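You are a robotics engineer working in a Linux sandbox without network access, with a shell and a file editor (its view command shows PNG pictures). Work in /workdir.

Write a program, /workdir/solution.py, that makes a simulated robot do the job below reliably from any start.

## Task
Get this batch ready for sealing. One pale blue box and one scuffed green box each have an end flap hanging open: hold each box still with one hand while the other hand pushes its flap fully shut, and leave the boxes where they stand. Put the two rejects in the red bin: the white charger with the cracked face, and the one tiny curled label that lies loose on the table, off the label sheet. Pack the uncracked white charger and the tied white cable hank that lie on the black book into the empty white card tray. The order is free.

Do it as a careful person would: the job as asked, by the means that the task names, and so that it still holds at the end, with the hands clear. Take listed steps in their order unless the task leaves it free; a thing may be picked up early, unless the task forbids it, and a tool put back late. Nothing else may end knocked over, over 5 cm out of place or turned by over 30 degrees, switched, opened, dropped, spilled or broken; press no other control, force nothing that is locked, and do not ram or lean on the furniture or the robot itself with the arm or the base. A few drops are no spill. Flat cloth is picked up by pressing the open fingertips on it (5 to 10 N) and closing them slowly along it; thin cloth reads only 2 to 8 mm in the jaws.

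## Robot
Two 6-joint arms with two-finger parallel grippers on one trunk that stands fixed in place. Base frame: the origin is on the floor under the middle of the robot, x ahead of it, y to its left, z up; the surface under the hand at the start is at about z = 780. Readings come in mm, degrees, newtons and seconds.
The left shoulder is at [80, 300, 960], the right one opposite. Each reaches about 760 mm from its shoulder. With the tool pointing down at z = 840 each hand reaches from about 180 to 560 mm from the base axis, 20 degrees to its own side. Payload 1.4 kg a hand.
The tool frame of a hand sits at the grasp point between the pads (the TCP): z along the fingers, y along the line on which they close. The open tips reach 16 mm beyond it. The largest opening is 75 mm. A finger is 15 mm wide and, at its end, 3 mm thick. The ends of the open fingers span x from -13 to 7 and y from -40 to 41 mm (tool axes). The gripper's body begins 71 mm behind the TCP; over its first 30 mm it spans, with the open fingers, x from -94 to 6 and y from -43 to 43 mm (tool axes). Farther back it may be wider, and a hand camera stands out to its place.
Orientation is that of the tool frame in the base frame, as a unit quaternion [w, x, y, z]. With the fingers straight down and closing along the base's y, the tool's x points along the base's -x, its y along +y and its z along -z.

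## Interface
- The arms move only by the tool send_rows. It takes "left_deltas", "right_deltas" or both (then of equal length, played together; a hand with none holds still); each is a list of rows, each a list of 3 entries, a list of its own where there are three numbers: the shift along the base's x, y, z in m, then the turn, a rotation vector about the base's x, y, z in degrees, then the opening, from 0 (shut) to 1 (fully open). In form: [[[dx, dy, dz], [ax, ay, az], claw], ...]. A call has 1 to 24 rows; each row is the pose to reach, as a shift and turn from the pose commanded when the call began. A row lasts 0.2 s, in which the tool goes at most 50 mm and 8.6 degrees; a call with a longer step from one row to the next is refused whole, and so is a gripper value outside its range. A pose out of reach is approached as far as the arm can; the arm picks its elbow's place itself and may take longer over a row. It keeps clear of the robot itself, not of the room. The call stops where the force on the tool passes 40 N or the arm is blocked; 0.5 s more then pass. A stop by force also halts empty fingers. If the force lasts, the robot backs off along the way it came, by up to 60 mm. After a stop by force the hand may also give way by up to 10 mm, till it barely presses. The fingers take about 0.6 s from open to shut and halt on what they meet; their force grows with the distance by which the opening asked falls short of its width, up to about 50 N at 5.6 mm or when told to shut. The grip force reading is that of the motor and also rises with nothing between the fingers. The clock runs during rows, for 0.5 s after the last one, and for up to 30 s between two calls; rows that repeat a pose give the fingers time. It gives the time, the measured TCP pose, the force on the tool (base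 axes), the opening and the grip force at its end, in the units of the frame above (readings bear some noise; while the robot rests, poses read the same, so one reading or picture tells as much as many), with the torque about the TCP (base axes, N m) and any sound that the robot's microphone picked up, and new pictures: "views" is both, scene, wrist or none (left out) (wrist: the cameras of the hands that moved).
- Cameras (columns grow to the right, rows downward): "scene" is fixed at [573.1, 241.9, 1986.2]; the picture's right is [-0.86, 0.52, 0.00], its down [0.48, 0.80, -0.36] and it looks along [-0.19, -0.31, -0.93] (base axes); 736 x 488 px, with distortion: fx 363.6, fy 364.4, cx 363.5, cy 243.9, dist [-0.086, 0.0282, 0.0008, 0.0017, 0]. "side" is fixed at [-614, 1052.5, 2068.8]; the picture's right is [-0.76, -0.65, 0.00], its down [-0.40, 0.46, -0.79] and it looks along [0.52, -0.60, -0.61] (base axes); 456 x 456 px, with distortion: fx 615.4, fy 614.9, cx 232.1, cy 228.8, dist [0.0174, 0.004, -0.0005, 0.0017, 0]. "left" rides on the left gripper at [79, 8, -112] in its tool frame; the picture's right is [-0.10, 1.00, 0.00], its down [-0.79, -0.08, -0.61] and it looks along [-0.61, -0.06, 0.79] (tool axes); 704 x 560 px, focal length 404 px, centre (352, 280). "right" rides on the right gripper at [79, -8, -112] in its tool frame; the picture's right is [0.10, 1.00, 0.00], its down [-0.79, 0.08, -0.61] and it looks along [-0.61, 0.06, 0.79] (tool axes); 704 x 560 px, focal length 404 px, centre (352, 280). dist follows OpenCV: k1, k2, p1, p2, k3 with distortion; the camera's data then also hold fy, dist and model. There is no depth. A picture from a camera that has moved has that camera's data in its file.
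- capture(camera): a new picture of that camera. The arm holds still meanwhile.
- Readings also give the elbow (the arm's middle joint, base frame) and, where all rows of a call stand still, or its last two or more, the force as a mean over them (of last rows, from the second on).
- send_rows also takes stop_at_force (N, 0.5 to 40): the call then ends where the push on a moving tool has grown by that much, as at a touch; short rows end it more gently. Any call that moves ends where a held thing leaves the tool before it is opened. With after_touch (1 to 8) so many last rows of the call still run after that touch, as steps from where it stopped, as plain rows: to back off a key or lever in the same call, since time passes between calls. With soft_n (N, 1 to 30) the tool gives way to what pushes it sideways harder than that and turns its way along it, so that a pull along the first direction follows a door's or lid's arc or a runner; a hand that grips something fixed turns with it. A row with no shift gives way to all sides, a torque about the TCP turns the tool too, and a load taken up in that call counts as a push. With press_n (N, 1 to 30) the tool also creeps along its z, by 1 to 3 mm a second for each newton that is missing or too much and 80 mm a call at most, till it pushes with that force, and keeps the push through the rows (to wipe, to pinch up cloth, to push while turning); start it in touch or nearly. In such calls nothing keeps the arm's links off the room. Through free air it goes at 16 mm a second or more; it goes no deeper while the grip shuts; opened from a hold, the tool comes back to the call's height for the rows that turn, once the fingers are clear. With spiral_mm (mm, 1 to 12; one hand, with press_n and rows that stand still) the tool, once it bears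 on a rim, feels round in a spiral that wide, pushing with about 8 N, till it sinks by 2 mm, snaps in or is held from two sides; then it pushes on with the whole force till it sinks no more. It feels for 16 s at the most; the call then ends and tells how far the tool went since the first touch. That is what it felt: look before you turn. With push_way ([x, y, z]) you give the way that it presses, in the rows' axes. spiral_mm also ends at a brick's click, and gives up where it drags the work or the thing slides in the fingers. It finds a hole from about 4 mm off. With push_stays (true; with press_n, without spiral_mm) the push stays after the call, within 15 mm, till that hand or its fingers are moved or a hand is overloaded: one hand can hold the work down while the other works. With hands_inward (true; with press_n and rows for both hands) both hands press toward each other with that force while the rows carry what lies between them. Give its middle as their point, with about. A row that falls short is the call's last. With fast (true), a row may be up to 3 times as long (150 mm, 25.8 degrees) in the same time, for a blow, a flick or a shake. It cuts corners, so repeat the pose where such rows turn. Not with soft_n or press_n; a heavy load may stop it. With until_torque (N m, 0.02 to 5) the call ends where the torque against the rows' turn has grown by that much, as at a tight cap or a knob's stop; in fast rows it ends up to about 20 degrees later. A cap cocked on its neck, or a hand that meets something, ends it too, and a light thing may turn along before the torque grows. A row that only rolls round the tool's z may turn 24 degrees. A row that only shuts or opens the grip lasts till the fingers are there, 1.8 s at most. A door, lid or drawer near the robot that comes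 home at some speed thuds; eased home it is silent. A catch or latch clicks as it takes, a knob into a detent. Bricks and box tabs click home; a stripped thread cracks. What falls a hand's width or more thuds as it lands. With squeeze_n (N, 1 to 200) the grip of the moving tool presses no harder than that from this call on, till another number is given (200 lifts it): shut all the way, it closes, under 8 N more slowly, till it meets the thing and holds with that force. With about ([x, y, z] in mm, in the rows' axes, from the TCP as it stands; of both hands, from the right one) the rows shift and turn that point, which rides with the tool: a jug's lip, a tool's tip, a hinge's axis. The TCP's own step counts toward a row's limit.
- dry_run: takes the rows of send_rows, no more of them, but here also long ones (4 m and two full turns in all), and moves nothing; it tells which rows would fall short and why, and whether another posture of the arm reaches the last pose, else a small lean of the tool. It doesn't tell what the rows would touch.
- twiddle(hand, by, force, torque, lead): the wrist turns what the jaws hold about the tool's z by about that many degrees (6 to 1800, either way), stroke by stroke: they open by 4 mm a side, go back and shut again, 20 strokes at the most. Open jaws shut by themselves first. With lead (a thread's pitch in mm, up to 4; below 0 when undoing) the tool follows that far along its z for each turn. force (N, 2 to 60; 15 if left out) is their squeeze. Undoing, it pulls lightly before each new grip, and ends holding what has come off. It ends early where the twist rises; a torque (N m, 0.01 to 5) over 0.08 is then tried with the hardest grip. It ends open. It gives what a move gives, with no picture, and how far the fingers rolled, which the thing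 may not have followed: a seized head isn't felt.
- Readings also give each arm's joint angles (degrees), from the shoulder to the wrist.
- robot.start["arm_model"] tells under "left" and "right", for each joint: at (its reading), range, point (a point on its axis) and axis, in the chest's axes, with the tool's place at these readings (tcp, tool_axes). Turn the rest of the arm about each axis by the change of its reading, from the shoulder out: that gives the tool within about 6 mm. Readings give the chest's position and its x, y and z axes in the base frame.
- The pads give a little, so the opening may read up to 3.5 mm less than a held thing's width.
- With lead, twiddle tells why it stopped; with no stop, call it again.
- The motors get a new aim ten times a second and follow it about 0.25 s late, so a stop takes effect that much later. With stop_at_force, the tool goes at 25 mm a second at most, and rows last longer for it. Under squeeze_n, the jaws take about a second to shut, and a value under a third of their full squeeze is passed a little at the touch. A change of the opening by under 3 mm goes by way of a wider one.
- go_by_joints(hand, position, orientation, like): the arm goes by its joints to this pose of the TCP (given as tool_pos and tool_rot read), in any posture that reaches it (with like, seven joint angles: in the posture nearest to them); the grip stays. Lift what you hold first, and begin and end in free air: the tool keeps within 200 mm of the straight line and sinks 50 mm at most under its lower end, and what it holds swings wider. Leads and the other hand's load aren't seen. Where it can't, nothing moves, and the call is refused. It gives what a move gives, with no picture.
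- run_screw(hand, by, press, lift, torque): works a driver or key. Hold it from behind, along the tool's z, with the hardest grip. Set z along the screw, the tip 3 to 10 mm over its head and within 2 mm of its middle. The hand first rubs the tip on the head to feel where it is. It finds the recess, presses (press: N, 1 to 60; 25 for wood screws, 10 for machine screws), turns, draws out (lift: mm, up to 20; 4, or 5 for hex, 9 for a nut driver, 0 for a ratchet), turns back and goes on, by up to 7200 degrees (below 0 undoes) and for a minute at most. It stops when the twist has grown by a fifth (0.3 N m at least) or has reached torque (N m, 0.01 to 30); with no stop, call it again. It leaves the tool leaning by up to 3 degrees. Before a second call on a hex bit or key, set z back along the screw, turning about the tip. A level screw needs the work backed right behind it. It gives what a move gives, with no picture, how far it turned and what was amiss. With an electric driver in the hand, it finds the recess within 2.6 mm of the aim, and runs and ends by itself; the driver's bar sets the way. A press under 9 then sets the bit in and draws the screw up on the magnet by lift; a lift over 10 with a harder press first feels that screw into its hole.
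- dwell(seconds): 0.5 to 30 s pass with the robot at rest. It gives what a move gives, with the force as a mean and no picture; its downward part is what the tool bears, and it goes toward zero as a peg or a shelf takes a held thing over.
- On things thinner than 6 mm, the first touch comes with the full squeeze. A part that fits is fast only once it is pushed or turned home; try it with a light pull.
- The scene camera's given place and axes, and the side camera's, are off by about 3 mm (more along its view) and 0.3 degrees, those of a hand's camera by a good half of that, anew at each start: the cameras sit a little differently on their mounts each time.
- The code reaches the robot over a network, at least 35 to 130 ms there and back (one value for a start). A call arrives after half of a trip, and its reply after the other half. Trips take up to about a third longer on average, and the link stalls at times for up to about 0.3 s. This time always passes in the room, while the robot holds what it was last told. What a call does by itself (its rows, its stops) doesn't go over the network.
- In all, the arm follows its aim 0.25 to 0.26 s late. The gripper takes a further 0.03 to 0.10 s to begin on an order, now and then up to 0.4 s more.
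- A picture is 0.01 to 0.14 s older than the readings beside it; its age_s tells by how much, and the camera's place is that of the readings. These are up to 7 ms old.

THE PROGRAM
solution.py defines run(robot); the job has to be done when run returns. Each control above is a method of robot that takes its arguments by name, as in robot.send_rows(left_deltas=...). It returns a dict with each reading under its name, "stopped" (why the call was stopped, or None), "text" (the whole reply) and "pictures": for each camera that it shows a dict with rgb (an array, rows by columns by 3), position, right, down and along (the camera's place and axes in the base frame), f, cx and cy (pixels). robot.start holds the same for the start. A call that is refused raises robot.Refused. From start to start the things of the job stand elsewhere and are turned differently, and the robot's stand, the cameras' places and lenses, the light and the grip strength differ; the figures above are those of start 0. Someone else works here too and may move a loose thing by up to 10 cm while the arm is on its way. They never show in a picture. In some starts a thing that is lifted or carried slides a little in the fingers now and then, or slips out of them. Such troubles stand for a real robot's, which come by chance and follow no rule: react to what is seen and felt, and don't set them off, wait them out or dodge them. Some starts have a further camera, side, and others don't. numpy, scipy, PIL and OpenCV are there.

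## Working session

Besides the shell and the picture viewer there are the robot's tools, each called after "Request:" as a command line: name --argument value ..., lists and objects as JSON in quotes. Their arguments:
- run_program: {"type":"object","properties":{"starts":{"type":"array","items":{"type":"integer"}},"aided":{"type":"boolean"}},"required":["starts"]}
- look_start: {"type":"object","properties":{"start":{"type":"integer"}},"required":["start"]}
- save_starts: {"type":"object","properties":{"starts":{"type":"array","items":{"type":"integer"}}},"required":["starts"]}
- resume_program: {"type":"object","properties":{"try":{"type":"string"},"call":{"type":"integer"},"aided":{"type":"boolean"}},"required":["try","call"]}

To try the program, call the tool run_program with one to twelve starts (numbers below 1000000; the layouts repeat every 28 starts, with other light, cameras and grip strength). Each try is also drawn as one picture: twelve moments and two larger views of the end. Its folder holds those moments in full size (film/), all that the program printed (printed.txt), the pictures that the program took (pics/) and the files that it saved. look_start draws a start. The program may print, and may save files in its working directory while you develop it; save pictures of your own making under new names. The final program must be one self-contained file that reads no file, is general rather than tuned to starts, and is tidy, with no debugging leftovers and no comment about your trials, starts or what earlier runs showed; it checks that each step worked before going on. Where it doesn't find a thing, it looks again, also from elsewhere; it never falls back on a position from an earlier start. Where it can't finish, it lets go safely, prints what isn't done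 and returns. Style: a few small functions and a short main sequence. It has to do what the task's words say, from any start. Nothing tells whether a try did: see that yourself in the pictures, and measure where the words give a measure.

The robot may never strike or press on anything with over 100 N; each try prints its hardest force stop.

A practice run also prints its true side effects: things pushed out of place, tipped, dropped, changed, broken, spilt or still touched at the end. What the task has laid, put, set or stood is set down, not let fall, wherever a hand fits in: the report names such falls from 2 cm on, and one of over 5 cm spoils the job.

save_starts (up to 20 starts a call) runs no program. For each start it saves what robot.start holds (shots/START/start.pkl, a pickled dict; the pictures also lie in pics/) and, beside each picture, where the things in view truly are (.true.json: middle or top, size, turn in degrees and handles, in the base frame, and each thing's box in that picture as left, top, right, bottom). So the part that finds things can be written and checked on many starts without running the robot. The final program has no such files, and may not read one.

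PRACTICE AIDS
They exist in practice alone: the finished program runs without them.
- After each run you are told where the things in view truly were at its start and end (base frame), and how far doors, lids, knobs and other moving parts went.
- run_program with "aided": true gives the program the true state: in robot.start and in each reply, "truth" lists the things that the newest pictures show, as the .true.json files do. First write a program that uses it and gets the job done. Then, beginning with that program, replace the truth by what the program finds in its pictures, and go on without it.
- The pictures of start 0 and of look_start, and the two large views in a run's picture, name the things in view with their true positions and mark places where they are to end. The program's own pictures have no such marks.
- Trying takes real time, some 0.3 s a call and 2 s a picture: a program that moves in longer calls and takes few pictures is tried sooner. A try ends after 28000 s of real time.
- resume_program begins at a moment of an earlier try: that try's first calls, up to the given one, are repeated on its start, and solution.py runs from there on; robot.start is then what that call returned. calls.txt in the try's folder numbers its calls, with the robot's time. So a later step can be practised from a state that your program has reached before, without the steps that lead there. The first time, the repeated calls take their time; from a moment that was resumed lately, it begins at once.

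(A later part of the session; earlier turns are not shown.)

```bash
cd /workdir; cat src/b_vis.py src/c_est.py
```

```text
# ---------------------------------------------------------------- pictures

class Picture:
    """A picture as (brightness, blueness, redness) with its camera's pose and lens."""

    def __init__(self, data):
        self.position = np.array(data['position'], float)
        self.axes = np.array([data[k] for k in ('right', 'down', 'along')], float).T
        self.focal = np.array([data['f'], data.get('fy', data['f'])])
        self.centre = np.array([data['cx'], data['cy']])
        self.dist = data.get('dist', np.zeros(5))
        red, green, blue = np.log(data['rgb'].astype(np.float32) + 10).transpose(2, 0, 1)
        tones = np.dstack([(red + green + blue) / 3, blue - (red + green) / 2, red - green])
        self.tones = cv2.GaussianBlur(tones, (0, 0), .6)

    def project(self, points):
        seen = (points - self.position) @ self.axes
        depth = np.maximum(seen[..., 2], 1e-3)
        x, y = np.clip(seen[..., 0] / depth, -2, 2), np.clip(seen[..., 1] / depth, -2, 2)
        k1, k2, p1, p2, k3 = self.dist
        r = x * x + y * y
        gain = 1 + r * (k1 + r * (k2 + r * k3)) + 2 * (p1 * y + p2 * x)
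        return self.centre + self.focal * np.stack([x * gain + p2 * r, y * gain + p1 * r], -1)

    def sample(self, pixels):
        """Tones at these pixels; nan where the picture shows nothing."""
        flat = pixels.reshape(-1, 2).astype(np.float32) - .5
        sheet = np.resize(flat, (len(flat) // 2048 + 1, 2048, 2))
        tones = cv2.remap(self.tones, sheet, None, cv2.INTER_LINEAR, borderValue=(np.nan,) * 3)
        return tones.reshape(-1, 3)[:len(flat)].reshape(pixels.shape[:-1] + (3,))

    def at(self, points):
        return self.sample(self.project(points))

    def blank(self, points, margin):
        """Blanks out the part of the picture that these points cover."""
        hull = cv2.convexHull(self.project(points).astype(np.int32))
        mask = cv2.fillConvexPoly(np.zeros(self.tones.shape[:2], np.uint8), hull, 1)
        self.tones[cv2.polylines(mask, [hull], True, 1, 2 * margin) > 0] = np.nan

    def pixel_size(self, point):
        return norm(point - self.position) / self.focal[0]


def table_tone(pictures):
    """The tone that bare table has in these pictures of one camera."""
    points = grid(np.arange(300, 900, 8), span(450, 8), [TABLE])
    tones = np.concatenate([picture.at(points) for picture in pictures])
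    tones = tones[np.isfinite(tones[:, 0])]
    return np.median(tones[tones[:, 1] < np.percentile(tones[:, 1], 60)], 0)


def match(tones, colour):
    return np.exp(-(((tones - colour[..., 1, :]) / colour[..., 2, :]) ** 2).sum(-1))


def probes(blocks, gap):
    """Points just inside and outside the blocks' free edges, normals as long as the rounding, colour."""
    found = []
    for b in blocks:
        middle, piece, one, two = edges(b, np.sqrt(blocks[0].half[:2].max()) * 2)
        keep = abs(piece @ b.axes[2]) < .99 * norm(piece)
        for other in blocks:
            if not np.allclose(other.axes, b.axes):
                keep &= distance(middle @ b.axes.T + b.centre, other) > other.half[0] / 20
        inner = middle - (one + two) * np.minimum(gap, b.half)
        outer = middle + (one + two) * gap
        turned = np.stack([inner, outer, one * b.rounding, two * b.rounding], 1) @ b.axes.T
        turned[:, :2] += b.centre
        found.append(np.concatenate([turned, np.tile(b.colour, (len(middle), 1, 1))], 1)[keep])
    return np.concatenate(found)


def likeness(picture, pairs, places, base):
    """How well, up to 1, the outline of a thing shows at each of these places."""
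    (inner, outer, one, two), colour = pairs[:, :4].transpose(1, 0, 2), pairs[:, 4:]
    axes = rot('z', places[:, 2])
    origin = np.c_[places[:, :2], np.broadcast_to(base, len(places))][:, None]
    sight = (picture.position - origin) @ axes - (inner + outer) / 2
    a, b = ((sight * normal).sum(-1, keepdims=True) for normal in (one, two))
    outline, rounded = (a * b < 0)[..., 0], (abs(b) * one + abs(a) * two) / np.hypot(a, b) - one - two
    within, without = (picture.at((p + rounded) @ inverse(axes) + origin) for p in (inner, outer))
    shows = np.tanh(2.5 * ((within - without) * colour[:, 0]).sum(-1)) * (.4 + .6 * match(within, colour))
    return (np.nan_to_num(shows, nan=.15) * outline).sum(1) / outline.sum(1)


def label_likeness(picture, halves, gap, places, base):
    """How well, up to 1, the picture fits the pale, red-framed label at each place, a shadow's slope aside."""
    points, axes = grid(span(11, gap), span(14, gap), [2]), rot('z', places[:, 2])
    origin = np.c_[places[:, :2], np.broadcast_to(base, len(places))][:, None]
    eye, look = (picture.position - origin) @ axes, 0
    for half, sense in zip(halves, (1, -1)):
        start, ray = (eye - half.centre) @ half.axes, (points - eye) @ half.axes
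        hit = start - ray * start[..., 2:] / ray[..., 2:]
        inset = np.minimum(half.half[0] - abs(hit[..., 0]), half.half[1] - sense * hit[..., 1])
        cover = np.clip(np.minimum(inset, half.half[1] + sense * hit[..., 1]) / gap + .5, 0, 1)
        face = np.sign(start[..., 2])
        frame = (face > 0) * np.exp(-(inset - 1.5) ** 2 / gap) / np.sqrt(max(gap, 1))
        lit = face * half.axes[2, 2] - .6 * (1 - abs(half.axes[2, 2]))
        look = look + cover * (np.stack([lit * (1 - frame) - .3 * frame, 1.8 * frame]) - look)
    tones, slopes = picture.at(points @ inverse(axes) + origin), np.linalg.qr(points)[0]
    seen = np.nan_to_num([tones @ (1, 1, -1), 3 * tones[..., 2]])
    look, seen = (np.hstack(values - values @ slopes @ slopes.T) for values in (look, seen))
    fit = (look * seen).sum(1) / norm(look) / np.hypot(norm(seen), .04 * np.sqrt(len(points)))
    return fit * np.isfinite(tones).all((1, 2))


def climb(score, seeds, steps, rounds=3):
    """Moves each seed to its best neighbour a few times; gives seeds and scores, best first."""
    moves = grid(*[(0, -1, 1)] * len(steps)) * steps
    for _ in range(rounds):
        tried = seeds[:, None] + moves
        scores = score(tried.reshape(-1, len(steps))).reshape(len(seeds), -1)
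        seeds = tried[np.arange(len(seeds)), scores.argmax(1)]
    order = np.argsort(-scores.max(1))
    return seeds[order], scores.max(1)[order]


def around(place, reach, swing=180):
    """An area: the lowest and the highest x, y and yaw."""
    return np.r_[place, 0][:3] + np.outer((-1, 1), (reach, reach, swing))


def inside(area, places):
    return ((area[0] <= places) & (places <= area[1])).all(-1)


def ticks(area, *steps):
    """Evenly spaced values along each of an area's axes."""
    return [(low + high) / 2 + span((high - low) / 2, step) for low, high, step in zip(*area, steps)]


def spots(picture, name, area, base, step):
    """The likeliest middles of a thing in an area: where its colour stands out."""
    xs, ys = ticks(area, step, step)
    points = grid(xs, ys, [0])
    points[:, 2] = base(points) + size(name)[2] / 2
    colour, tones = np.array(SHAPES[name][0].colour), picture.at(points)
    tone = np.tanh(3 * tones @ colour[0] * match(tones, colour)).reshape(len(xs), len(ys))
    shown = np.isfinite(tone)

    def blurred(width):
        weight = gaussian_filter(shown.astype(float), width / step)
        return gaussian_filter(np.nan_to_num(tone), width / step) / np.maximum(weight, .05)

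    width = np.sqrt(size(name)[:2].prod())
    return points[np.argsort((blurred(1.5 * width) - blurred(.5 * width)).ravel()), :2]


def locate(picture, name, area, base, flap_angle, allowed):
    """The best place for a thing in an area, and its likeness there."""
    blocks, radius = shape(name, flap_angle), norm(size(name)[:2])
    finest = picture.pixel_size(np.r_[area.mean(0)[:2], TABLE])
    gap = max(np.sqrt(size(name)[:2].min()) * .9, finest)

    def scorer(gap):
        fit = (partial(label_likeness, picture, blocks, gap) if 'label' in name
               else partial(likeness, picture, probes(blocks, gap)))
        return lambda places: np.where(inside(area, places), fit(places, base(places)), -1)

    middles = spots(picture, name, area, base, gap)
    middles = middles[allowed(middles)][:3000 if name == 'hank' else 400 if 'label' in name else 600]
    yaws = ticks(area, gap, gap, np.degrees(1.5 * gap / radius))[2]
    yaws = yaws[(yaws < yaws[0] + 180) | (name in ONE_WAY)]
    places = np.c_[np.repeat(middles, len(yaws), 0), np.tile(yaws, len(middles))]
    if not len(places):
        return area.mean(0), 0
    scores = np.concatenate(list(map(scorer(gap), np.array_split(places, len(places) // 2000 + 1))))
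    seeds = places[np.argsort(-scores)[:300]]
    for count, part in ((100, .6), (30, .35), (8, .2), (1, .1)):
        steps = np.array([1, 1, np.degrees(1 / radius)]) * gap * part * .7
        seeds, scores = climb(scorer(max(gap * part, finest)), seeds, steps)
        distinct = np.sort(np.unique((seeds / (gap, gap, 30)).round(), axis=0, return_index=True)[1])
        seeds, scores = seeds[distinct[:count]], scores[distinct[:count]]
    return seeds[0], scores[0]


def locate_bin(picture, area):
    """The place in an area at which the bin's walls cover just what is red, and how well they do."""
    xs, ys = ticks(area + [[-300], [300]], 4, 4)
    points = grid(xs, ys, [TABLE + 60])
    red = np.nan_to_num(np.clip((picture.at(points)[:, 2] - .3) * 8, -1, 1))
    walls = np.array([b.centre + b.half * grid(*[(-1, 1)] * 3) for b in BIN_WALLS])

    def cover(place):
        rays = walls @ rot('z', place[2]).T + (*place[:2], TABLE) - picture.position
        cast = picture.position + rays * (TABLE + 60 - picture.position[2]) / np.minimum(rays[..., 2:], -5)
        mask = np.zeros((len(xs), len(ys)), np.uint8)
        for wall in ((cast - points[0])[..., 1::-1] * 4).astype(np.int32, order='C'):
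            cv2.fillConvexPoly(mask, cv2.convexHull(wall), 1, shift=4)
        return red[mask.ravel() > 0].sum() / max(red[red > 0].sum(), 1000)

    def score(places):
        return np.array([cover(place) if inside(area, place) else -1 for place in places])

    x, y = np.median(points[red == red.max(), :2], 0)
    seeds = np.unique(np.clip(grid(x + span(50, 50), y + span(50, 50), ticks(area, 4, 4, 20)[2]), *area), axis=0)
    seeds = seeds[np.argsort(-score(seeds))]
    for step, count in ((16, 12), (8, 6), (4, 3), (2, 2)):
        seeds, scores = climb(score, seeds[:count], np.array([1, 1, .5]) * step)
    return seeds[0], scores[0]


def specks(picture, area):
    """Small pale spots on bare table, the clearest first."""
    points = grid(*ticks(area, 2, 2), [TABLE + 2])
    pale = np.nan_to_num(picture.at(points) @ (1, 1, 1))
    points, pale = points[pale > .1], pale[pale > .1]
    for offset in apply(rot('z', np.arange(0, 360, 30)), (16, 0, 0)):
        around = np.nan_to_num(picture.at(points + offset), nan=1)
        keep = (pale - around @ (1, 1, 1) > .15) & (norm(around[:, 1:]) < .13)
        points, pale = points[keep], pale[keep]
    found = []
    for point in points[np.argsort(-pale), :2]:
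        if all(norm(point - other) > 20 for other in found):
            found.append(point)
    return found


# ---------------------------------------------------------------- what is known

LANDMARKS = ('blue box', 'green box', 'book', 'tray', 'bin')
# Spread of an arm's errors: joint offsets, shift and tilt of its base, then a turn and a shift
# that hold only near the present pose.
ARM_SPREAD = (2, 2, 2, 2.5, 2.5, 3.5, 8, 8, 6, .5, .5, .3, .3, .3, 1.2, 1.2, 1.2)
SCENE_SPREAD = (.3, .3, .3, 3, 3, 5)
# Edges of an open finger, with y counted from its pad.
FINGER_EDGES = np.array([[(5.1, 3.5, 15), (5.1, 5.9, 2.3)], [(5.1, 6.5, -2.7), (4.1, 11.7, -16.7)],
                         [(4.1, 15.4, -24.7), (4.1, 21.2, -38.7)], [(-5.9, .5, 16.3), (-15.9, .3, 4.3)],
                         [(-18.9, .5, 1.3), (-35.9, 1.8, -15.7)]])
RACK_EDGES = np.array([[(4.1, -30, -62.4), (4.1, -20, -62.4)], [(4.1, -35.1, -66.7), (4.1, -35.2, -71.7)]])


def outline(name):
    """Five points on each short piece of a thing's edges."""
    middle, piece = np.concatenate([edges(b, 20)[:2] + [[b.centre], [0 * UP]] for b in SHAPES[name]], 1)
    distinct = np.unique((middle / 3).round(), axis=0, return_index=True)[1]
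    return np.linspace(middle - .8 * piece, middle + .8 * piece, 5, axis=1)[distinct]


OUTLINES = {name: outline(name) for name in LANDMARKS}


def corrected(hand, pose, error):
    """The true pose of a hand that reads this pose."""
    joints = [(point, axis * angle) for (point, axis), angle in zip(joint_lines(hand, *pose), error)]
    position, axes = swung(pose, [(root(hand), np.r_[error[9:11], 0])] + joints)
    return position + error[6:9] + error[14:17], turn(error[11:14]) @ axes


def across(pixels):
    """Unit normals, in the picture, of pieces of edge."""
    along = pixels[..., -1, :] - pixels[..., 0, :]
    return (along[..., ::-1] * (-1, 1) / (norm(along)[..., None] + 1e-9))[..., None, :]


def edge_strength(picture, pixels, gap):
    normal = across(pixels) * gap
    step = (picture.sample(pixels + normal) - picture.sample(pixels - normal)).mean(-2)
    return norm(step * (1, 2, 2))


def mount_shift(hand, picture):
    """How far a hand's camera sits from its given place, by a picture of its open fingers."""
    side = SIDE[hand]
    ends = np.concatenate([(FINGER_EDGES + (0, 37.5, 0)) * (1, s, 1) for s in (-1, 1)]
                          + [(RACK_EDGES + (0, 37.5, 0)) * (1, side, 1)])
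    points = np.linspace(ends[:, 0], ends[:, 1], 6, axis=1)

    def score(shifts):
        strength = edge_strength(picture, picture.project(points - shifts[:, None, None]), gap)
        return np.nan_to_num(strength / (strength + .3)).sum(1) - .004 * norm(shifts) ** 2

    seeds = grid(*[span(4, 2)] * 3)
    for step, gap, count in ((1, 4, 20), (.4, 2, 5), (.15, 1.2, 1)):
        seeds = climb(score, seeds, np.full(3, step))[0][:count]
    return seeds[0]


class World:
    """The places of things and the errors of arms and scene camera, in one Kalman filter."""

    def __init__(self):
        spreads = {'left': ARM_SPREAD, 'right': ARM_SPREAD, 'scene': SCENE_SPREAD,
                   **dict.fromkeys(LANDMARKS, (12, 12, 4))}
        ends = np.cumsum([len(s) for s in spreads.values()])
        self.slot = {name: np.arange(end - len(s), end) for (name, s), end in zip(spreads.items(), ends)}
        self.spread = np.concatenate(list(spreads.values()))
        self.state, self.cov = np.zeros(ends[-1]), np.diag(self.spread ** 2)
        self.places, self.bases, self.trace = {}, {}, None
        self.flaps = dict.fromkeys(FLAPS, HANGING)

    def forget(self, index, keep=0.):
        """Lets entries of the state lose part or all of their certainty."""
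        self.cov[index] *= keep
        self.cov[:, index] *= keep
        self.cov[index, index] += (1 - keep ** 2) * self.spread[index] ** 2

    def arm_moved(self, hand, before, after):
        way = norm(after[0] - before[0]) / 200 + norm(turn_between(before[1], after[1])) / 50
        self.state[self.slot[hand][11:]] *= np.exp(-way)
        self.forget(self.slot[hand][11:], np.exp(-way))

    def put(self, name, place):
        """Notes a thing's place. What lies on it or in it goes along."""
        for other in list(GRIP_WIDTH) * (name in SUPPORTS):
            if self.holds(name, other):
                spin = place[2] - self.places[name][2]
                self.places[other] = place + rot('z', spin) @ (self.places[other] - self.places[name])
        self.places[name] = np.array(place)
        self.bases[name] = self.support(name, np.array([place]))[0]
        if name in LANDMARKS:
            self.state[self.slot[name]] = place
            self.forget(self.slot[name])

    def lose(self, name, point):
        """Drops a thing's place, and notes where to begin looking for it."""
        self.places.pop(name, None)
        self.trace = point[:2]

    def point(self, name, local=(0, 0, 0)):
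        """A point of a thing, given in its own axes."""
        x, y, yaw = self.places[name]
        return np.asarray(local) @ rot('z', yaw).T + (x, y, self.bases[name])

    def blocks(self, name):
        return placed(shape(name, self.flaps.get(name, 0)), self.places[name], self.bases[name])

    def beside(self, name, points):
        """How far points lie beside a thing, seen from above; below 0 over it."""
        gaps = np.full(len(points), np.inf)
        for b in self.blocks(name) if name in self.places else ():
            gaps = np.minimum(gaps, distance(np.c_[points[:, :2], np.full(len(points), b.centre[2])], b))
        return gaps

    def holds(self, container, name):
        return name in self.places and self.beside(container, self.places[name][None])[0] < 0

    def support(self, name, points):
        """The height of what a thing would lie on at these points. Over an edge it lies aslant."""
        return TABLE + sum(rise * np.clip(1 - (self.beside(under, points) - 4) / size(name)[0], 0, 1)
                           for under, rise in SUPPORTS.items() if name in GRIP_WIDTH) + 0 * points[:, 0]

    def obstacles(self):
        """Blocks to stay clear of. What the fingertips may come down on is set a little lower."""
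        found = ROOM
        for name, place in self.places.items():
            blocks = SOLIDS.get(name, shape(name, self.flaps.get(name, 0)))
            found = found + placed(blocks, place, self.bases[name])
        return found

    def screened(self, name, eye):
        """Whether something taller stands between an eye and a part of a thing."""
        points = self.point(name, grid((-1, 1), (-1, 1), [1]) * size(name))
        return any(hidden(points, eye, b).any() for b in self.obstacles()
                   if b.centre[2] + b.half[2] > points[0, 2] + 10)

    def true_pose(self, hand, reading):
        return corrected(hand, reading, self.state[self.slot[hand]])

    def reading(self, hand, pose):
        """What a hand reads in a true pose."""
        position, axes = pose
        for _ in range(3):
            reached = self.true_pose(hand, (position, axes))
            position, axes = position + pose[0] - reached[0], pose[1] @ inverse(reached[1]) @ axes
        return position, axes

    def visible_edges(self, picture):
        """For each landmark, the pieces of edge that the picture should show."""
        everything = [b for name in self.places for b in self.blocks(name)]
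        pieces = {}
        for name in (n for n in LANDMARKS if n in self.places):
            points = self.point(name, OUTLINES[name])
            pixels = picture.project(points)
            shown = np.isfinite(picture.sample(pixels)).all((1, 2)) & (norm(pixels[:, 0] - pixels[:, 4]) > 3)
            shown &= (points[:, 2] - picture.position) @ picture.axes[:, 2] > 30
            shown &= ~np.any([hidden(points[:, 2], picture.position, b) for b in everything], 0)
            pieces[name] = OUTLINES[name][shown]
        return pieces

    def observe(self, picture, camera, aim):
        """Matches the landmarks' edges in a picture. aim gives its camera's pose for an error."""
        def pixels(state):
            picture.position, picture.axes = aim(state[self.slot[camera]])
            points = [np.zeros((0, 5, 3))]
            for name, local in pieces.items():
                x, y, yaw = state[self.slot[name]]
                points.append(local @ rot('z', yaw).T + (x, y, TABLE))
            return picture.project(np.concatenate(points))

        def slopes(state):
            result, here = np.zeros((len(pixels(state)), 2, len(state))), pixels(state)[:, 2]
            for i in np.concatenate([self.slot[name] for name in (camera,) + LANDMARKS]):
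                result[..., i] = (pixels(state + 1e-3 * (np.arange(len(state)) == i))[:, 2] - here) / 1e-3
            return result

        state, share = self.state, 0
        for stage in range(3):
            picture.position, picture.axes = aim(state[self.slot[camera]])
            pieces = self.visible_edges(picture)
            if len(pixels(state)) < 8:
                break
            slope = slopes(state)
            if stage == 0:
                spread = np.median(np.sqrt(np.einsum('nij,jk,nik->n', slope, self.cov, slope)))
                if spread > 6:
                    state = state + rough_fit(picture, pixels(state), slope, self.cov, spread)
                continue
            for reach in ((min(2 * spread + 3, 10), 5), (4, 3))[stage - 1]:
                state, cov, share = self.fine_fit(picture, pixels(state), slope, state, reach)
        if share > .4:
            self.state, self.cov = state, cov
            self.places.update({n: state[self.slot[n]] for n in LANDMARKS if n in self.places})
        picture.position, picture.axes = aim(self.state[self.slot[camera]])
        return share > .4

    def fine_fit(self, picture, pixels, slope, state, reach):
        """One robust filter step toward the strongest edges within reach; also the share that fits."""
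        offsets, normal = span(reach, .25), across(pixels)
        strength = np.nan_to_num(edge_strength(picture, pixels + offsets[:, None, None, None] * normal, 1))
        best = (strength * np.exp(-.5 * (offsets[:, None] / reach) ** 2)).argmax(0)
        trust = strength.max(0) ** 2 / (strength.max(0) ** 2 + .02)
        slope = (normal @ slope)[:, 0]
        wanted = offsets[best] + slope @ (state - self.state)
        for _ in range(4):
            miss = wanted - slope @ (state - self.state)
            weight = .5 * trust / (1 + (3 * miss / reach) ** 2)
            cov = np.linalg.inv(np.linalg.inv(self.cov) + slope.T @ (slope * weight[:, None]))
            state = self.state + cov @ slope.T @ (weight * wanted)
        return state, (cov + cov.T) / 2, np.mean((abs(miss) < 1.5) & (trust > .3))


def rough_fit(picture, pixels, slope, cov, spread):
    """The change of state, among random ones, that lays the most pieces on edges."""
    scale = np.linalg.cholesky(cov)
    modes = scale @ np.linalg.svd(slope.reshape(-1, len(cov)) @ scale, full_matrices=False)[2][:6].T
    rng = np.random.default_rng(0)
    draws = rng.normal(size=(12000, 6)) * 1.3
    for gap in (8, 5, 3):
        scores = []
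        for part in np.array_split(draws, len(draws) // 1000):
            shifts = np.einsum('nij,dj->dni', slope @ modes, part)[:, :, None]
            strength = edge_strength(picture, pixels[:, ::4] + shifts, gap)
            scores.append(np.nan_to_num(strength / (strength + .3), nan=.25).sum(1) - .15 * norm(part) ** 2)
        best = draws[np.argsort(-np.concatenate(scores))[:40]]
        draws = np.r_[best, np.repeat(best, 100, 0) + rng.normal(size=(4000, 6)) * min(gap / spread, .5)]
    return modes @ best[0]
```

```bash
cd /workdir; ls; ls -d */054* 054* 2>/dev/null; cat dev/sm.py; cd dev; python3 sm.py 054
```

```text
dev
m.png
m0.png
m1.png
m2.png
m3.png
m4.png
pics
runs
shots
solution.py
src
src_v1
src_v2
src_v3
src_v4
src_v5
src_v6
src_v7
start0
tab.py
runs/054_start106
runs/054_start107
runs/054_start108
runs/054_start109
runs/054_start110
runs/054_start111
runs/054_start113
runs/054_start118
"""summary of runs: troubles, stops, check results"""
import sys,glob,re
for d in sorted(glob.glob('/workdir/runs/%s_start*'%sys.argv[1]),key=lambda s:int(s.split('start')[1])):
    L=open(d+'/log.txt').read().split('\n'); print('==',d.split('/')[-1],L[-2][:60]); n=0; last=''
    for l in L:
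        m=re.match(r' +(\d+) ',l)
        if m: n=m[1]
        if l.startswith('!! plan_hold') or l.startswith('!! plan_push'): continue
        if l.startswith('!!'):
            if l.split()[-4:]!=last: print('  @%s'%n,l[:130])
            last=l.split()[-4:]
        elif 'LOST' in l or not re.search(r"\['stops so far[^']*'\]",l) and ("['" in l and "['heard: thud'" not in l): print('  @%s'%n,l[l.find('[\'') if "['" in l else 0:][:200])
        elif l.startswith('> search') and 'label' not in l or l.startswith('> put_back') or 'Error' in l: print('  @%s'%n,l[:130])
        elif l.startswith('  best') and ' d [' in l:
            v=[float(x) for x in re.search(r'd \[(.*?)\]',l)[1].split()]; sc=float(re.search(r'\] ([-\d.]+) d',l)[1])
            if max(map(abs,v[:2]))>12 and sc>.38 and not(' bin ' in l and sc<.6) and '-v' in sys.argv: print('   ',l[:100])
    print('   lower',' '.join('%.0f'%float(l.split()[1]) for l in L if l.startswith('  =lower')))
== 054_start106 END calls 237 clock 530.8 cpu 172
  @137    137 LOST [420.5 206.8 883.3] 0.0 stopped in row 16 (left hand): the held thing left the tool; the commanded pose is now the measured one 
  @137 !! pick_up left hank tray the hank slipped from the fingers
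  @138 > search left hank @138
   lower 0 0 0 6 -1 0 -0 -1 1
== 054_start107 END calls 248 clock 576.8 cpu 172
  @105 !! pick_up left charger tray the charger is no longer where it was
  @122    122 LOST [417.  295.  908.4] 0.0 stopped in row 1 (left hand): the held thing left the tool; the commanded pose is now the measured one 
  @122 !! pick_up left charger tray the charger slipped from the fingers
  @122 > search left charger charger on edge @122
   lower -1 -2 -1 5 -0 -3 1 0 2
== 054_start108 END calls 225 clock 529.0 cpu 165
   lower -1 -2 -0 -0 0 2 1 2
== 054_start109 END calls 248 clock 538.4 cpu 161
  @149 > search left tray @150
   lower -1 -1 -4 -0 -0 5 -0 3
== 054_start110 END calls 299 clock 753.8 cpu 279
  @44 ['stops so far: 1, the hardest at 40 N', 'stopped in row 1 (right hand): the force on the tool passed its limit at 40 N (the readings are from after the stop); the commanded pose is now the measured o
   lower 2 0 2 -0 -0 1 1 -0 -2 2
== 054_start111 END calls 272 clock 636.0 cpu 197
  @141 !! pick_up left hank tray the hank is no longer where it was
  @194 ['stops so far: 1', 'stopped in row 24 (left hand): the arm was blocked (hand on something outside); the commanded pose is now the measured one']
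  @194 !! hold_down left blue box the left hand was stopped: stopped in row 24 (left hand): the arm was blocked (hand on something outsid
   lower 1 -3 -2 -1 -2 1 -1 4
== 054_start113 END calls 261 clock 561.2 cpu 160
  @119    119 LOST [526.  385.3 892.5] 0.0 stopped in row 15 (left hand): the held thing left the tool; the commanded pose is now the measured one 
  @119 !! pick_up left charger tray the charger slipped from the fingers
  @120 > search left charger charger on edge @120
   lower 0 1 -2 1 0 -1 1 -1 2
== 054_start118 END calls 236 clock 532.7 cpu 164
   lower 0 -2 -0 -1 2 1 -1 2
```

```bash
cd /workdir; grep -n "" runs/054_start109/log.txt | awk '/> pick_up left charger/{f=1} f{print} /> shut_flap/{if(f)exit}' | cut -c1-210 | head -150
```

```text
165:> pick_up left charger tray @97
166:  plan_grasp left charger [555.4 378.6 811.6] head 72 tilt 45 lean 0 w 66 cost 3 slack 29 0.3s
167:    99 227.6 l 25 [543.7 342.9 906.6] err [2.3 0.5 6.7] 0.6 F [0.3 0.2 1.8] w 65.9  
168:   100 228.4 l 1 [543.7 342.9 906.6] err [-1.7  0.8 -2.9] 0.3 F [-3.7  0.8  0.2] w 65.9  
169:  look 101 left True 1.00/14 jump [-0.2 -0.8  0.1] 0.3
170:  best 101 charger [ 553.6  386.2 -198.4] 0.76 d [-3.3  2.9 -0.3] 0.7s
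171:   102 231.4 l 2 [552.  381.5 852.4] err [2.5 0.1 5.3] 1.0 F [ 0.2 -0.6  1.8] w 65.9  
172:   103 232.2 l 1 [552.  381.5 852.4] err [ 0.7  0.1 -1.6] 0.2 F [ 5.9 -0.9  0.5] w 65.9  
173:  look 104 left True 0.86/14 jump [ 2.4  0.  -1.9] 0.1
174:  best 104 charger [ 555.7  384.7 -197.9] 0.61 d [ 2.2 -1.4  0.5] 0.6s
175:   105 234.0 l 1 [554.2 380.  840.4] err [-0.8  1.1  1.6] 0.3 F [-0.2 -1.4  2.6] w 65.9 G 
176:   106 235.4 l 1 [554.2 380.  826. ] err [-0.6 -0.4 -1.1] 0.5 F [-1.4 -1.2  1.6] w 65.9 G 
177:   107 236.5 l 1 [554.2 380.  811.6] err [ 1.2 -0.4 -0.2] 0.3 F [-0.3 -0.3  2.2] w 65.9 G 
178:  =lower -0.24672528678172512
179:   108 238.0 l 1 [555.4 379.7 811.3] err [-0.2  0.4 -1.1] 0.3 F [ 2.  -0.3  2.8] w 45.1 G 
180:   109 241.8 l 5 [542.7 344.4 906.6] err [ -6.1   0.2 -19.6] 2.6 F [-2.7  1.3 -2.3] w 45.1  
181:   110 242.7 l 1 [542.7 344.4 906.6] err [-1.2 -0.3 -0.7] 0.4 F [-5.   3.1 -3.2] w 45.1  
182:  look 111 left True 1.00/16 jump [-0.7 -0.1  0.2] 0.1
183:  best 111 charger [ 560.8  380.  -271.7] 0.25 d  0.7s
184:> set_down left tray @111
185:  plan_set_down left tray [735.5 121.2 806. ] head -4 tilt 55 lean -10 w 53 cost 22 slack 2 4.6s
186:   112 252.0 l 16 [648. 138. 901.] err [ 2.2  3.1 14.2] 2.0 F [0.2 0.  2.4] w 45.1  
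187:   113 252.8 l 1 [648. 138. 901.] err [ 0.8 -0.3  2.1] 0.5 F [1.2 0.  0.9] w 45.1  
188:  best 114 tray [ 750.6  130.6 -106.4] 0.63 d [-1.1  0.9 -0.5] 0.1s
189:  best 114 tray [ 755.4  129.6 -106.4] 0.57 d [ 3.7  0.  -0.5] 1.0s
190:  =in_place True
191:  look 114 left True 0.93/29 jump [-1.2  0.   0.6] 0.1
192:   115 256.4 l 2 [693.4 129.5 853.5] err [-2.5 -2.1 -5.2] 0.5 F [-10.    2.2   0.6] w 45.1  
193:   116 257.1 l 1 [693.4 129.5 853.5] err [-0.5 -1.1 -1.6] 0.1 F [-3.9  0.9  0.2] w 45.1  
194:  best 117 tray [ 758.6  131.3 -105.7] 0.48 d [4.4 1.7 0. ] 0.1s
195:  best 117 tray [ 759.5  134.1 -105.7] 0.45 d [5.3 4.5 0. ] 1.0s
196:  =in_place True
197:  look 117 left True 0.90/31 jump [-0.2 -0.4 -0.3] 0.1
198:   118 261.4 l 1 [739.8 123.4 841.5] err [ 0.5 -1.   5.1] 0.4 F [-1.4  0.7  1. ] w 45.1 G 
199:   119 262.4 l 1 [739.8 123.4 841.5] err [ -4.6   2.8 -24.2] 2.3 F [ 7.9 -2.  -2.7] w 45.1 G 
200:   120 263.3 l 1 [739.8 123.4 817.3] err [ 3.1 -0.9 13.7] 1.1 F [-15.2   3.3   1.6] w 45.1 G 
201:   121 264.3 l 1 [739.8 123.4 831. ] err [-0.2 -0.1 -4.3] 0.4 F [-5.8  1.4 -0.1] w 45.1 G 
202:   122 265.2 l 1 [739.8 123.4 821. ] err [ 4.9 -1.2 16.8] 2.3 F [ 5.  -0.9 -0.8] w 45.1 G 
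203:   123 266.2 l 1 [744.7 122.1 829.8] err [-3.4  1.4 -7.3] 1.4 F [-13.3   3.6   2. ] w 45.1 G 
204:   124 267.6 l 1 [739.8 123.4 806. ] err [ 1.8 -0.8  7.4] 0.9 F [ 0.2 -0.4  1.5] w 45.1 G 
205:   125 268.5 l 1 [741.6 122.6 806. ] err [ 0.8 -0.2  4.6] 0.3 F [-7.3  2.2  2.6] w 45.1 G 
206:   126 269.5 l 1 [742.3 122.4 806. ] err [ 1.3 -0.7  4.5] 0.6 F [-8.4  1.7  3.3] w 45.1 G 
207:   127 270.3 l 1 [743.7 121.7 806. ] err [ 2.1 -1.   5. ] 0.8 F [ 3.1 -0.5  0.4] w 45.1 G 
208:   128 271.3 l 1 [745.7 120.7 806. ] err [2.  0.5 4.7] 0.6 F [-6.5  1.   3.6] w 45.1 G 
209:  =lower 4.717093476249374
210:   129 272.2 l 1 [747.7 121.3 810.7] err [-0.5 -0.3 -6.2] 0.4 F [-0.7  0.6  2.8] w 53.3 G 
211:   130 277.4 l 5 [652.1 139.6 901. ] err [ -1.8   2.7 -20.9] 1.7 F [ 6.3 -2.2 -1.8] w 53.3  
212:   131 278.3 l 1 [652.1 139.6 901. ] err [-4.4  0.9 -7.1] 1.3 F [ 4.6  0.7 -3. ] w 53.3  
213:  look 132 left False 0.32/34 jump [0. 0. 0.] 0.0
214:  =lies_there True
215:> pick_up left hank tray @132
216:  plan_grasp left hank [587.8 267.3 811.6] head -3 tilt 45 lean 0 w 38 cost 3 slack 59 0.3s
217:   133 280.9 l 8 [550.4 269.3 906.6] err [ 2.4 -2.2  9.7] 1.4 F [ 4.4 -1.1 -0.5] w 38.1  
218:   134 281.7 l 1 [550.4 269.3 906.6] err [-0.6 -0.7  6. ] 0.8 F [ 2.8 -1.1  0.6] w 38.1  
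219:   135 282.4 l 1 [550.4 269.3 906.6] err [-1.7  0.3 -1.6] 0.5 F [-3.6 -1.   0.1] w 38.1  
220:  look 136 left True 0.58/59 jump [-2.4 -1.3  0.8] 0.3
221:  best 136 hank [ 591.   267.4 -272.8] 0.48 d [-1.8  0.3  0.1] 5.0s
222:   137 290.0 l 2 [586.1 267.6 840.6] err [-2.9 -0.4 -1.5] 0.7 F [-5.   0.4  0. ] w 38.1  
223:  look 138 left True 0.63/43 jump [-1.4 -0.8  0.8] 0.2
224:  best 138 hank [ 591.1  267.4 -271.4] 0.27 d [0.1 0.  1.4] 1.5s
225:   139 292.9 l 1 [586.2 267.6 828.6] err [3.9 0.  4.1] 0.8 F [-6.6  1.6  1.7] w 38.1 G 
226:   140 293.9 l 1 [586.2 267.6 828.6] err [3.2 0.6 3.3] 0.7 F [-1.5  0.3  0.9] w 38.1 G 
227:   141 294.6 l 1 [589.4 268.2 828.6] err [-0.9  0.2 -0.3] 0.5 F [0.2 0.4 2.5] w 38.1 G 
228:   142 295.6 l 1 [586.2 267.6 820.1] err [ 0.   0.8 -0.9] 0.1 F [ 0.1 -0.2  1.4] w 38.1 G 
229:   143 296.5 l 1 [586.2 267.6 811.6] err [ 1.3  0.3 -0.3] 0.3 F [0.  0.3 2.5] w 38.1 G 
230:  =lower -0.2946667887770218
231:   144 297.5 l 1 [587.5 267.8 811.3] err [ 0.   0.2 -0. ] 0.3 F [-0.3  1.   2.3] w 17.0 G 
232:   145 301.4 l 5 [548.7 268.5 906.6] err [ -0.8   0.5 -11.3] 1.1 F [ 3.9  0.4 -1.1] w 17.0  
233:   146 302.2 l 1 [548.7 268.5 906.6] err [-2.8 -0.1 -3.5] 0.7 F [-1.5  1.4 -2.3] w 17.0  
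234:  look 147 left True 0.56/45 jump [-1.2  1.3 -0.1] 0.2
235:  best 147 hank [ 561.6  276.1 -449.2] 0.07 d  2.1s
236:> set_down left tray @147
237:  plan_set_down left tray [747.3 160.6 808. ] head -3 tilt 55 lean -20 w 25 cost 48 slack 1 4.9s
238:   148 311.4 l 7 [660.2 186.9 903. ] err [ 2.   3.1 13.5] 1.3 F [-1.   0.9  1.1] w 17.0  
239:   149 312.1 l 1 [660.2 186.9 903. ] err [-0.5  0.3 -1.7] 0.2 F [0.1 0.7 1.8] w 17.0  
240:  best 150 tray [ 752.3  131.1 -102.9] 0.30 d [-1.5 -0.7  2.4] 0.0s
241:  best 150 tray [ 716.3  139.7 -103.1] 0.50 d [-37.4   7.9   2.3] 0.9s
242:  =in_place False
243:  look 150 left True 1.00/16 jump [-0.5  0.1  0.8] 0.1
244:> search left tray @150
245:   151 315.3 l 7 [629.8 161.4 891.1] err [-1.6 -3.5 -1.1] 1.2 F [-12.5   4.   -1.9] w 17.0  
246:  look 152 left True 0.96/28 jump [ 0.2 -0.3  0.1] 0.1
247:  best 152 tray [ 719.7  139.4 -102.9] 0.61 d [ 0.3 -0.5  0.2] 1.1s
248:  plan_set_down left tray [713.8 170.2 804.1] head -19 tilt 50 lean 10 w 25 cost 19 slack 16 9.3s
249:   153 327.5 l 5 [631.7 185.7 899.1] err [-1.2 -4.3 -7.5] 1.0 F [ 1.6 -0.3 -0.5] w 17.0  
250:   154 328.3 l 1 [631.7 185.7 899.1] err [ 0.  -0.3 -6.5] 0.8 F [ 3.3 -2.  -2. ] w 17.0  
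251:   155 329.1 l 1 [631.7 185.7 899.1] err [0.2 0.8 1.8] 0.4 F [ 4.1 -1.6 -2.2] w 17.0  
252:  best 156 tray [ 722.2  142.5 -102.9] 0.49 d [2.5 3.2 0. ] 0.0s
253:  best 156 tray [ 723.1  142.1 -103.1] 0.47 d [ 3.4  2.7 -0.2] 0.9s
254:  =in_place True
255:  look 156 left True 0.97/30 jump [-0.1 -0.3 -0.5] 0.0
256:   157 332.4 l 2 [673.1 181.3 851.6] err [-3.1  2.4  9.2] 0.5 F [-8.4  2.1  1. ] w 17.0  
257:   158 333.2 l 1 [673.1 181.3 851.6] err [2.1 0.5 2.1] 0.4 F [-10.7   2.5  -0.1] w 17.0  
258:  best 159 tray [ 721.8  141.7 -103.4] 0.35 d [ 0.8 -1.1 -0.7] 0.0s
259:  best 159 tray [730.3  68.4 -85. ] 0.40 d [  9.3 -74.4  17.7] 0.9s
260:  =in_place True
261:  look 159 left True 0.91/34 jump [-0.1  0.1  0.4] 0.1
262:   160 337.0 l 1 [715.3 173.1 839.6] err [ 2.3 -0.4  1.5] 0.9 F [-8.3  0.9  0.3] w 17.0 G 
263:   161 337.7 l 1 [715.3 173.1 839.6] err [ 0.7 -0.3 -0.1] 0.4 F [-9.4  2.3 -0.6] w 17.0 G 
264:   162 339.3 l 1 [715.3 173.1 819.1] err [ 3.2 -0.8  8.9] 0.7 F [ 1.5 -1.   1.9] w 17.0 G 
265:   163 340.2 l 1 [718.5 172.3 820. ] err [-0.   0.9  1.2] 0.0 F [-7.2  1.2  2.9] w 17.0 G 
266:   164 341.0 l 1 [718.5 173.2 819.1] err [ 0.7 -0.6  1.8] 0.4 F [-6.4  1.7  3. ] w 17.0 G 
267:   165 341.8 l 1 [719.1 172.6 819.1] err [ 0.5 -0.4  1.9] 0.2 F [-3.6  0.5  2.9] w 17.0 G 
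268:   166 342.5 l 1 [719.6 172.2 819.1] err [1.1 0.  1.8] 0.4 F [-7.2  1.8  3. ] w 17.0 G 
269:   167 343.9 l 1 [715.3 173.1 804.1] err [ 7.  -0.3  8.9] 2.3 F [-8.   2.4  1.8] w 17.0 G 
270:   168 344.8 l 1 [722.3 172.8 805. ] err [-3.2  0.1  1.6] 0.9 F [-5.1  1.1  4.6] w 17.0 G 
271:   169 345.6 l 1 [719.1 172.8 804.1] err [ 1.4 -0.2  2.6] 0.3 F [-1.   0.5  5.3] w 17.0 G 
272:   170 346.3 l 1 [720.4 172.7 804.1] err [ 1.4 -0.1  2.9] 0.5 F [-5.4  1.4  5.5] w 17.0 G 
273:   171 347.1 l 1 [721.8 172.6 804.1] err [ 0.9 -0.6  2.7] 0.4 F [-7.8  1.8  6.9] w 17.0 G 
274:  =lower 2.6957236736404866
275:   172 348.1 l 1 [722.7 172.  806.8] err [ 1.1  0.  -5.5] 0.2 F [-7.   1.6  4.4] w 25.2 G 
276:   173 352.8 l 5 [633.1 188.4 899.1] err [-10.9   3.2 -37. ] 4.4 F [ 3.6 -0.4 -0.9] w 25.2  
277:   174 354.0 l 1 [633.1 188.4 899.1] err [-4.2  1.4 -4.9] 1.1 F [ 7.4 -1.3 -1.8] w 25.2  
278:  look 175 left False 0.38/40 jump [ 0.  0. -0.] 0.0
279:  =lies_there True
280:> shut_flap blue box @175
```

```bash
cd /workdir; ls runs/054_start109 | grep -v '^v[0-9]'; cat runs/054_start109/printed.txt | head -30; for d in runs/054_* runs/038_*; do echo $d; grep -A3 -E "=lower" $d/log.txt | grep -E " l 5 .* w (53|52|54|25)\.[0-9] " | cut -c1-140; grep -E "best [0-9]+ tray" $d/log.txt | awk '{print $2,$4,$5,$6,$7,$8}' | tr '\n' ';' | cut -c1-900; echo; done
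```

```text
calls.txt
film
film.png
log.txt
looks.pkl
pics
printed.txt
solution.py
runs/054_start106
5 [485.7 14.1 -55. ] 0.90;10 [485.3 13.1 -54.1] 0.77 d;10 [485.2 13. -54.3] 0.77 d;115 [487.6 12.5 -53.5] 0.49 d;115 [487.5 12.7 -53.4] 0.50 d;118 [488.3 12.6 -53.9] 0.47 d;118 [488.3 12.6 -53.9] 0.47 d;156 [485.6 11.7 -53.7] 0.71 d;156 [485.6 11.7 -53.7] 0.71 d;158 [487.4 12.4 -54.3] 0.65 d;158 [487.6 12.4 -54.5] 0.65 d;

runs/054_start107
6 [ 474.2 24.1 -102.8] 0.86;10 [ 482.8 24.7 -104.2] 0.73;10 [ 482.8 24.7 -104.2] 0.73;140 [ 481.2 27.4 -103. ];140 [ 481.3 27.4 -103.3] 0.58;142 [ 481.8 27.3 -103.7] 0.54;142 [ 481.8 27.3 -103.7] 0.54;167 [ 480.3 21.8 -103.4] 0.70;167 [ 480.3 21.8 -103.5] 0.70;170 [ 480.9 23.3 -102.8] 0.65;170 [ 480.8 23.5 -103.7] 0.64;

runs/054_start108
5 [ 536.6 52. -131.8] 0.88;10 [ 536.9 51.6 -131.2] 0.76;10 [ 536.9 51.6 -131.2] 0.76;112 [ 541.2 55.8 -132.1] 0.44;112 [ 541.6 55.6 -132.6] 0.43;115 [ 540.7 53.8 -132.5] 0.49;115 [ 540.4 53.4 -132.1] 0.50;144 [ 540.4 56.3 -130.9] 0.59;144 [ 540.5 56.4 -130.9] 0.59;147 [ 539.2 53.9 -131.3] 0.67;147 [ 539.2 53.9 -131.3] 0.67;

runs/054_start109
   130 277.4 l 5 [652.1 139.6 901. ] err [ -1.8   2.7 -20.9] 1.7 F [ 6.3 -2.2 -1.8] w 53.3  
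   173 352.8 l 5 [633.1 188.4 899.1] err [-10.9   3.2 -37. ] 4.4 F [ 3.6 -0.4 -0.9] w 25.2  
5 [ 749.9 132.6 -105.5] 0.82;12 [ 755.4 130.5 -106. ];12 [ 755.3 130.5 -106.1] 0.60;114 [ 750.6 130.6 -106.4] 0.63;114 [ 755.4 129.6 -106.4] 0.57;117 [ 758.6 131.3 -105.7] 0.48;117 [ 759.5 134.1 -105.7] 0.45;150 [ 752.3 131.1 -102.9] 0.30;150 [ 716.3 139.7 -103.1] 0.50;152 [ 719.7 139.4 -102.9] 0.61;156 [ 722.2 142.5 -102.9] 0.49;156 [ 723.1 142.1 -103.1] 0.47;159 [ 721.8 141.7 -103.4] 0.35;159 [730.3 68.4 -85. ] 0.40;

runs/054_start110
   187 484.9 l 5 [541.1  82.  901.9] err [ -3.9   1.2 -16.8] 1.8 F [ 4.1 -1.1 -1.1] w 53.3  ['stops so far: 1, the hardest at 40 N']
5 [ 588.2 92.7 -116.1] 0.87;10 [ 587. 90.2 -116.1] 0.66;10 [ 587.1 89.8 -116.3] 0.65;174 [ 586.5 93.6 -115.6] 0.57;174 [ 586.6 94. -115.8] 0.57;178 [ 590.1 97. -116.5] 0.51;178 [ 590.3 97.2 -116.5] 0.51;209 [ 588. 94.8 -115.7] 0.64;209 [ 588.1 94.9 -115.8] 0.64;213 [ 587.6 94. -116.2] 0.55;213 [ 587.7 94.6 -115.6] 0.51;

runs/054_start111
5 [571.5 115.1 -13.5] 0.89 d;11 [575.6 113.1 -13.9] 0.39 d;11 [571.5 114. -12.9] 0.75 d;124 [571.8 113. -13. ] 0.63;124 [571.7 113. -13. ] 0.63;127 [575. 115.9 -13.2] 0.62 d;127 [575. 115.9 -13.2] 0.62 d;164 [574.1 116.1 -12.6] 0.61 d;164 [574.2 116. -12.7] 0.61 d;167 [574.7 115. -13.1] 0.75 d;167 [574.8 115.3 -13.3] 0.75 d;

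runs/054_start113
5 [ 569.9 145.9 -176.5] 0.88;10 [ 574.2 140.9 -176.7] 0.79;10 [ 574.2 140.9 -176.7] 0.79;142 [ 575. 142.2 -176.7] 0.62;142 [ 575. 142.2 -176.7] 0.62;144 [ 575.3 141.9 -176.5] 0.64;144 [ 575.2 142.2 -176.6] 0.64;169 [ 574.7 140.5 -176.4] 0.68;169 [ 574.7 140.5 -176.5] 0.68;173 [ 575.2 142.3 -175.9] 0.68;173 [ 575.2 142.2 -175.9] 0.68;

runs/054_start118
6 [ 531.6 -43.9 -112.3] 0.86;10 [ 535.1 -46.6 -111.9] 0.70;10 [ 535.2 -46.2 -112.2] 0.70;121 [ 539.8 -46.2 -112.6] 0.56;121 [ 539.8 -46.4 -112.4] 0.56;124 [ 542.5 -44.4 -112.6] 0.58;124 [ 542.9 -44.4 -112.2] 0.57;149 [ 543. -44.7 -111.3] 0.40;149 [ 542.5 -44.4 -111. ];152 [ 542.2 -44.6 -111.6] 0.42;152 [ 543.2 -44.6 -111.6] 0.37;

runs/038_start37
5 [586.5 42.5 -24.3] 0.81 d;10 [589.9 39.2 -24.1] 0.68 d;10 [590.3 39.4 -23.9] 0.68 d;110 [591.2 37.9 -24.2] 0.64 d;110 [591.3 37.9 -24. ] 0.64;113 [594.1 39.4 -24.4] 0.61 d;113 [593.7 39.5 -24. ] 0.64;137 [590.4 37.2 -23.7] 0.54 d;137 [590.4 37.2 -23.7] 0.54 d;140 [591.9 40.6 -23.7] 0.47 d;140 [591.9 40.6 -23.7] 0.47 d;

runs/038_start42
5 [ 599.7 34.8 -121. ];9 [ 603. 31.4 -120.7] 0.64;9 [ 602.9 31.3 -120.7] 0.63;160 [ 601.9 29.4 -121.6] 0.42;160 [ 569.2 49.4 -121. ];163 [ 606.9 32.2 -117.6] 0.30;163 [ 605.7 29.3 -122. ];197 [ 596.3 31.7 -119. ];197 [ 594.9 32.2 -120.4] 0.54;199 [ 598.7 35. -120.3] 0.56;201 [ 598.3 36. -120.3] 0.63;201 [ 598.3 36. -120.3] 0.63;203 [ 599.7 32.2 -120.7] 0.59;203 [ 599.7 32.2 -120.7] 0.59;

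runs/038_start44
5 [ 574.2 146.5 -180.4] 0.83;10 [ 578.2 146.1 -180.8] 0.73;10 [ 578.2 146.2 -180.8] 0.73;134 [ 579.9 146.3 -181.7] 0.56;134 [ 580. 146.4 -181.5] 0.56;137 [ 581.6 149.4 -180.3] 0.63;137 [ 581.6 149.4 -180.3] 0.63;163 [ 579.3 147.5 -180.3] 0.62;163 [ 579.6 147.4 -180.1] 0.63;165 [ 581.3 146.1 -180.3] 0.68;165 [ 581.8 146.1 -180.3] 0.68;

runs/038_start46
5 [503.9 0.4 -10.9] 0.89 d;10 [505.3 -1.1 -10.7] 0.85 d;10 [505.1 -1.1 -10.6] 0.85 d;116 [505. -1.6 -10.7] 0.62 d;116 [504.9 -1.2 -10.6] 0.62 d;118 [506.6 1.3 -10.4] 0.63 d;118 [506.6 1. -11. ] 0.61;144 [505.3 -0.9 -10.3] 0.61 d;144 [505.3 -0.9 -10.3] 0.61 d;147 [505.7 0.2 -10. ] 0.66;147 [505.7 0.2 -10. ] 0.66;

runs/038_start47
5 [ 575.8 56.3 -103.9] 0.88;10 [ 580.9 51.8 -103.1] 0.77;10 [ 581.2 51.9 -103.3] 0.77;118 [ 582.5 51.8 -102.9] 0.57;118 [ 582.5 51.8 -103. ];120 [ 583.2 52.4 -103.4] 0.57;120 [ 583.3 52.3 -103.1] 0.57;150 [ 579.4 51.1 -103.3] 0.56;150 [ 579.2 51.3 -103.2] 0.56;153 [ 583.9 52.8 -103.9] 0.63;153 [ 583.6 52.9 -103.4] 0.65;

runs/038_start48
   290 858.9 l 5 [428.8  31.4 899. ] err [ -4.1   1.5 -11.8] 1.5 F [-0.6  0.6 -2.8] w 53.2  
5 [444.2 28.6 -93.8] 0.90 d;9 [448.9 30.2 -93.8] 0.81 d;9 [448.9 30.2 -93.8] 0.81 d;283 [449. 32.6 -93.7] 0.71 d;283 [449. 32.6 -93.7] 0.71 d;285 [449.5 33.5 -93.8] 0.64 d;285 [449.5 33.3 -93.8] 0.65 d;308 [449. 30. -93.8] 0.70 d;308 [448.9 29.8 -93.8] 0.70 d;310 [448.2 31.6 -93.7] 0.64 d;310 [448.4 32. -93.5] 0.64 d;

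runs/038_start49
5 [ 524.3 227.5 -109.7] 0.83;9 [ 527.5 228.3 -108.9] 0.76;9 [ 527.1 228.4 -108.9] 0.76;137 [ 525.1 230.8 -109.6] 0.62;137 [ 525.1 230.8 -109.6] 0.62;139 [ 527.8 233.8 -109.4] 0.56;139 [ 527.7 234. -109.5] 0.56;160 [ 525.3 230.2 -109. ];160 [ 525.7 230.1 -108.9] 0.67;163 [ 527.2 232.3 -109. ];163 [ 527.2 232.3 -109. ];

runs/038_start59
5 [518.4 127.7 -86. ] 0.83;10 [520.5 125.4 -85.6] 0.82 d;10 [520.5 125.4 -85.6] 0.82 d;117 [525.1 124.9 -85.7] 0.53 d;117 [524.8 124.6 -85.1] 0.52 d;121 [525.7 125.1 -85.4] 0.49 d;121 [525.3 125.3 -84.9] 0.49 d;150 [525.4 125.9 -86. ] 0.66;150 [525.3 125.9 -86. ] 0.66;152 [525.9 124.5 -86.6] 0.59 d;152 [525.8 125. -86. ] 0.60;
```

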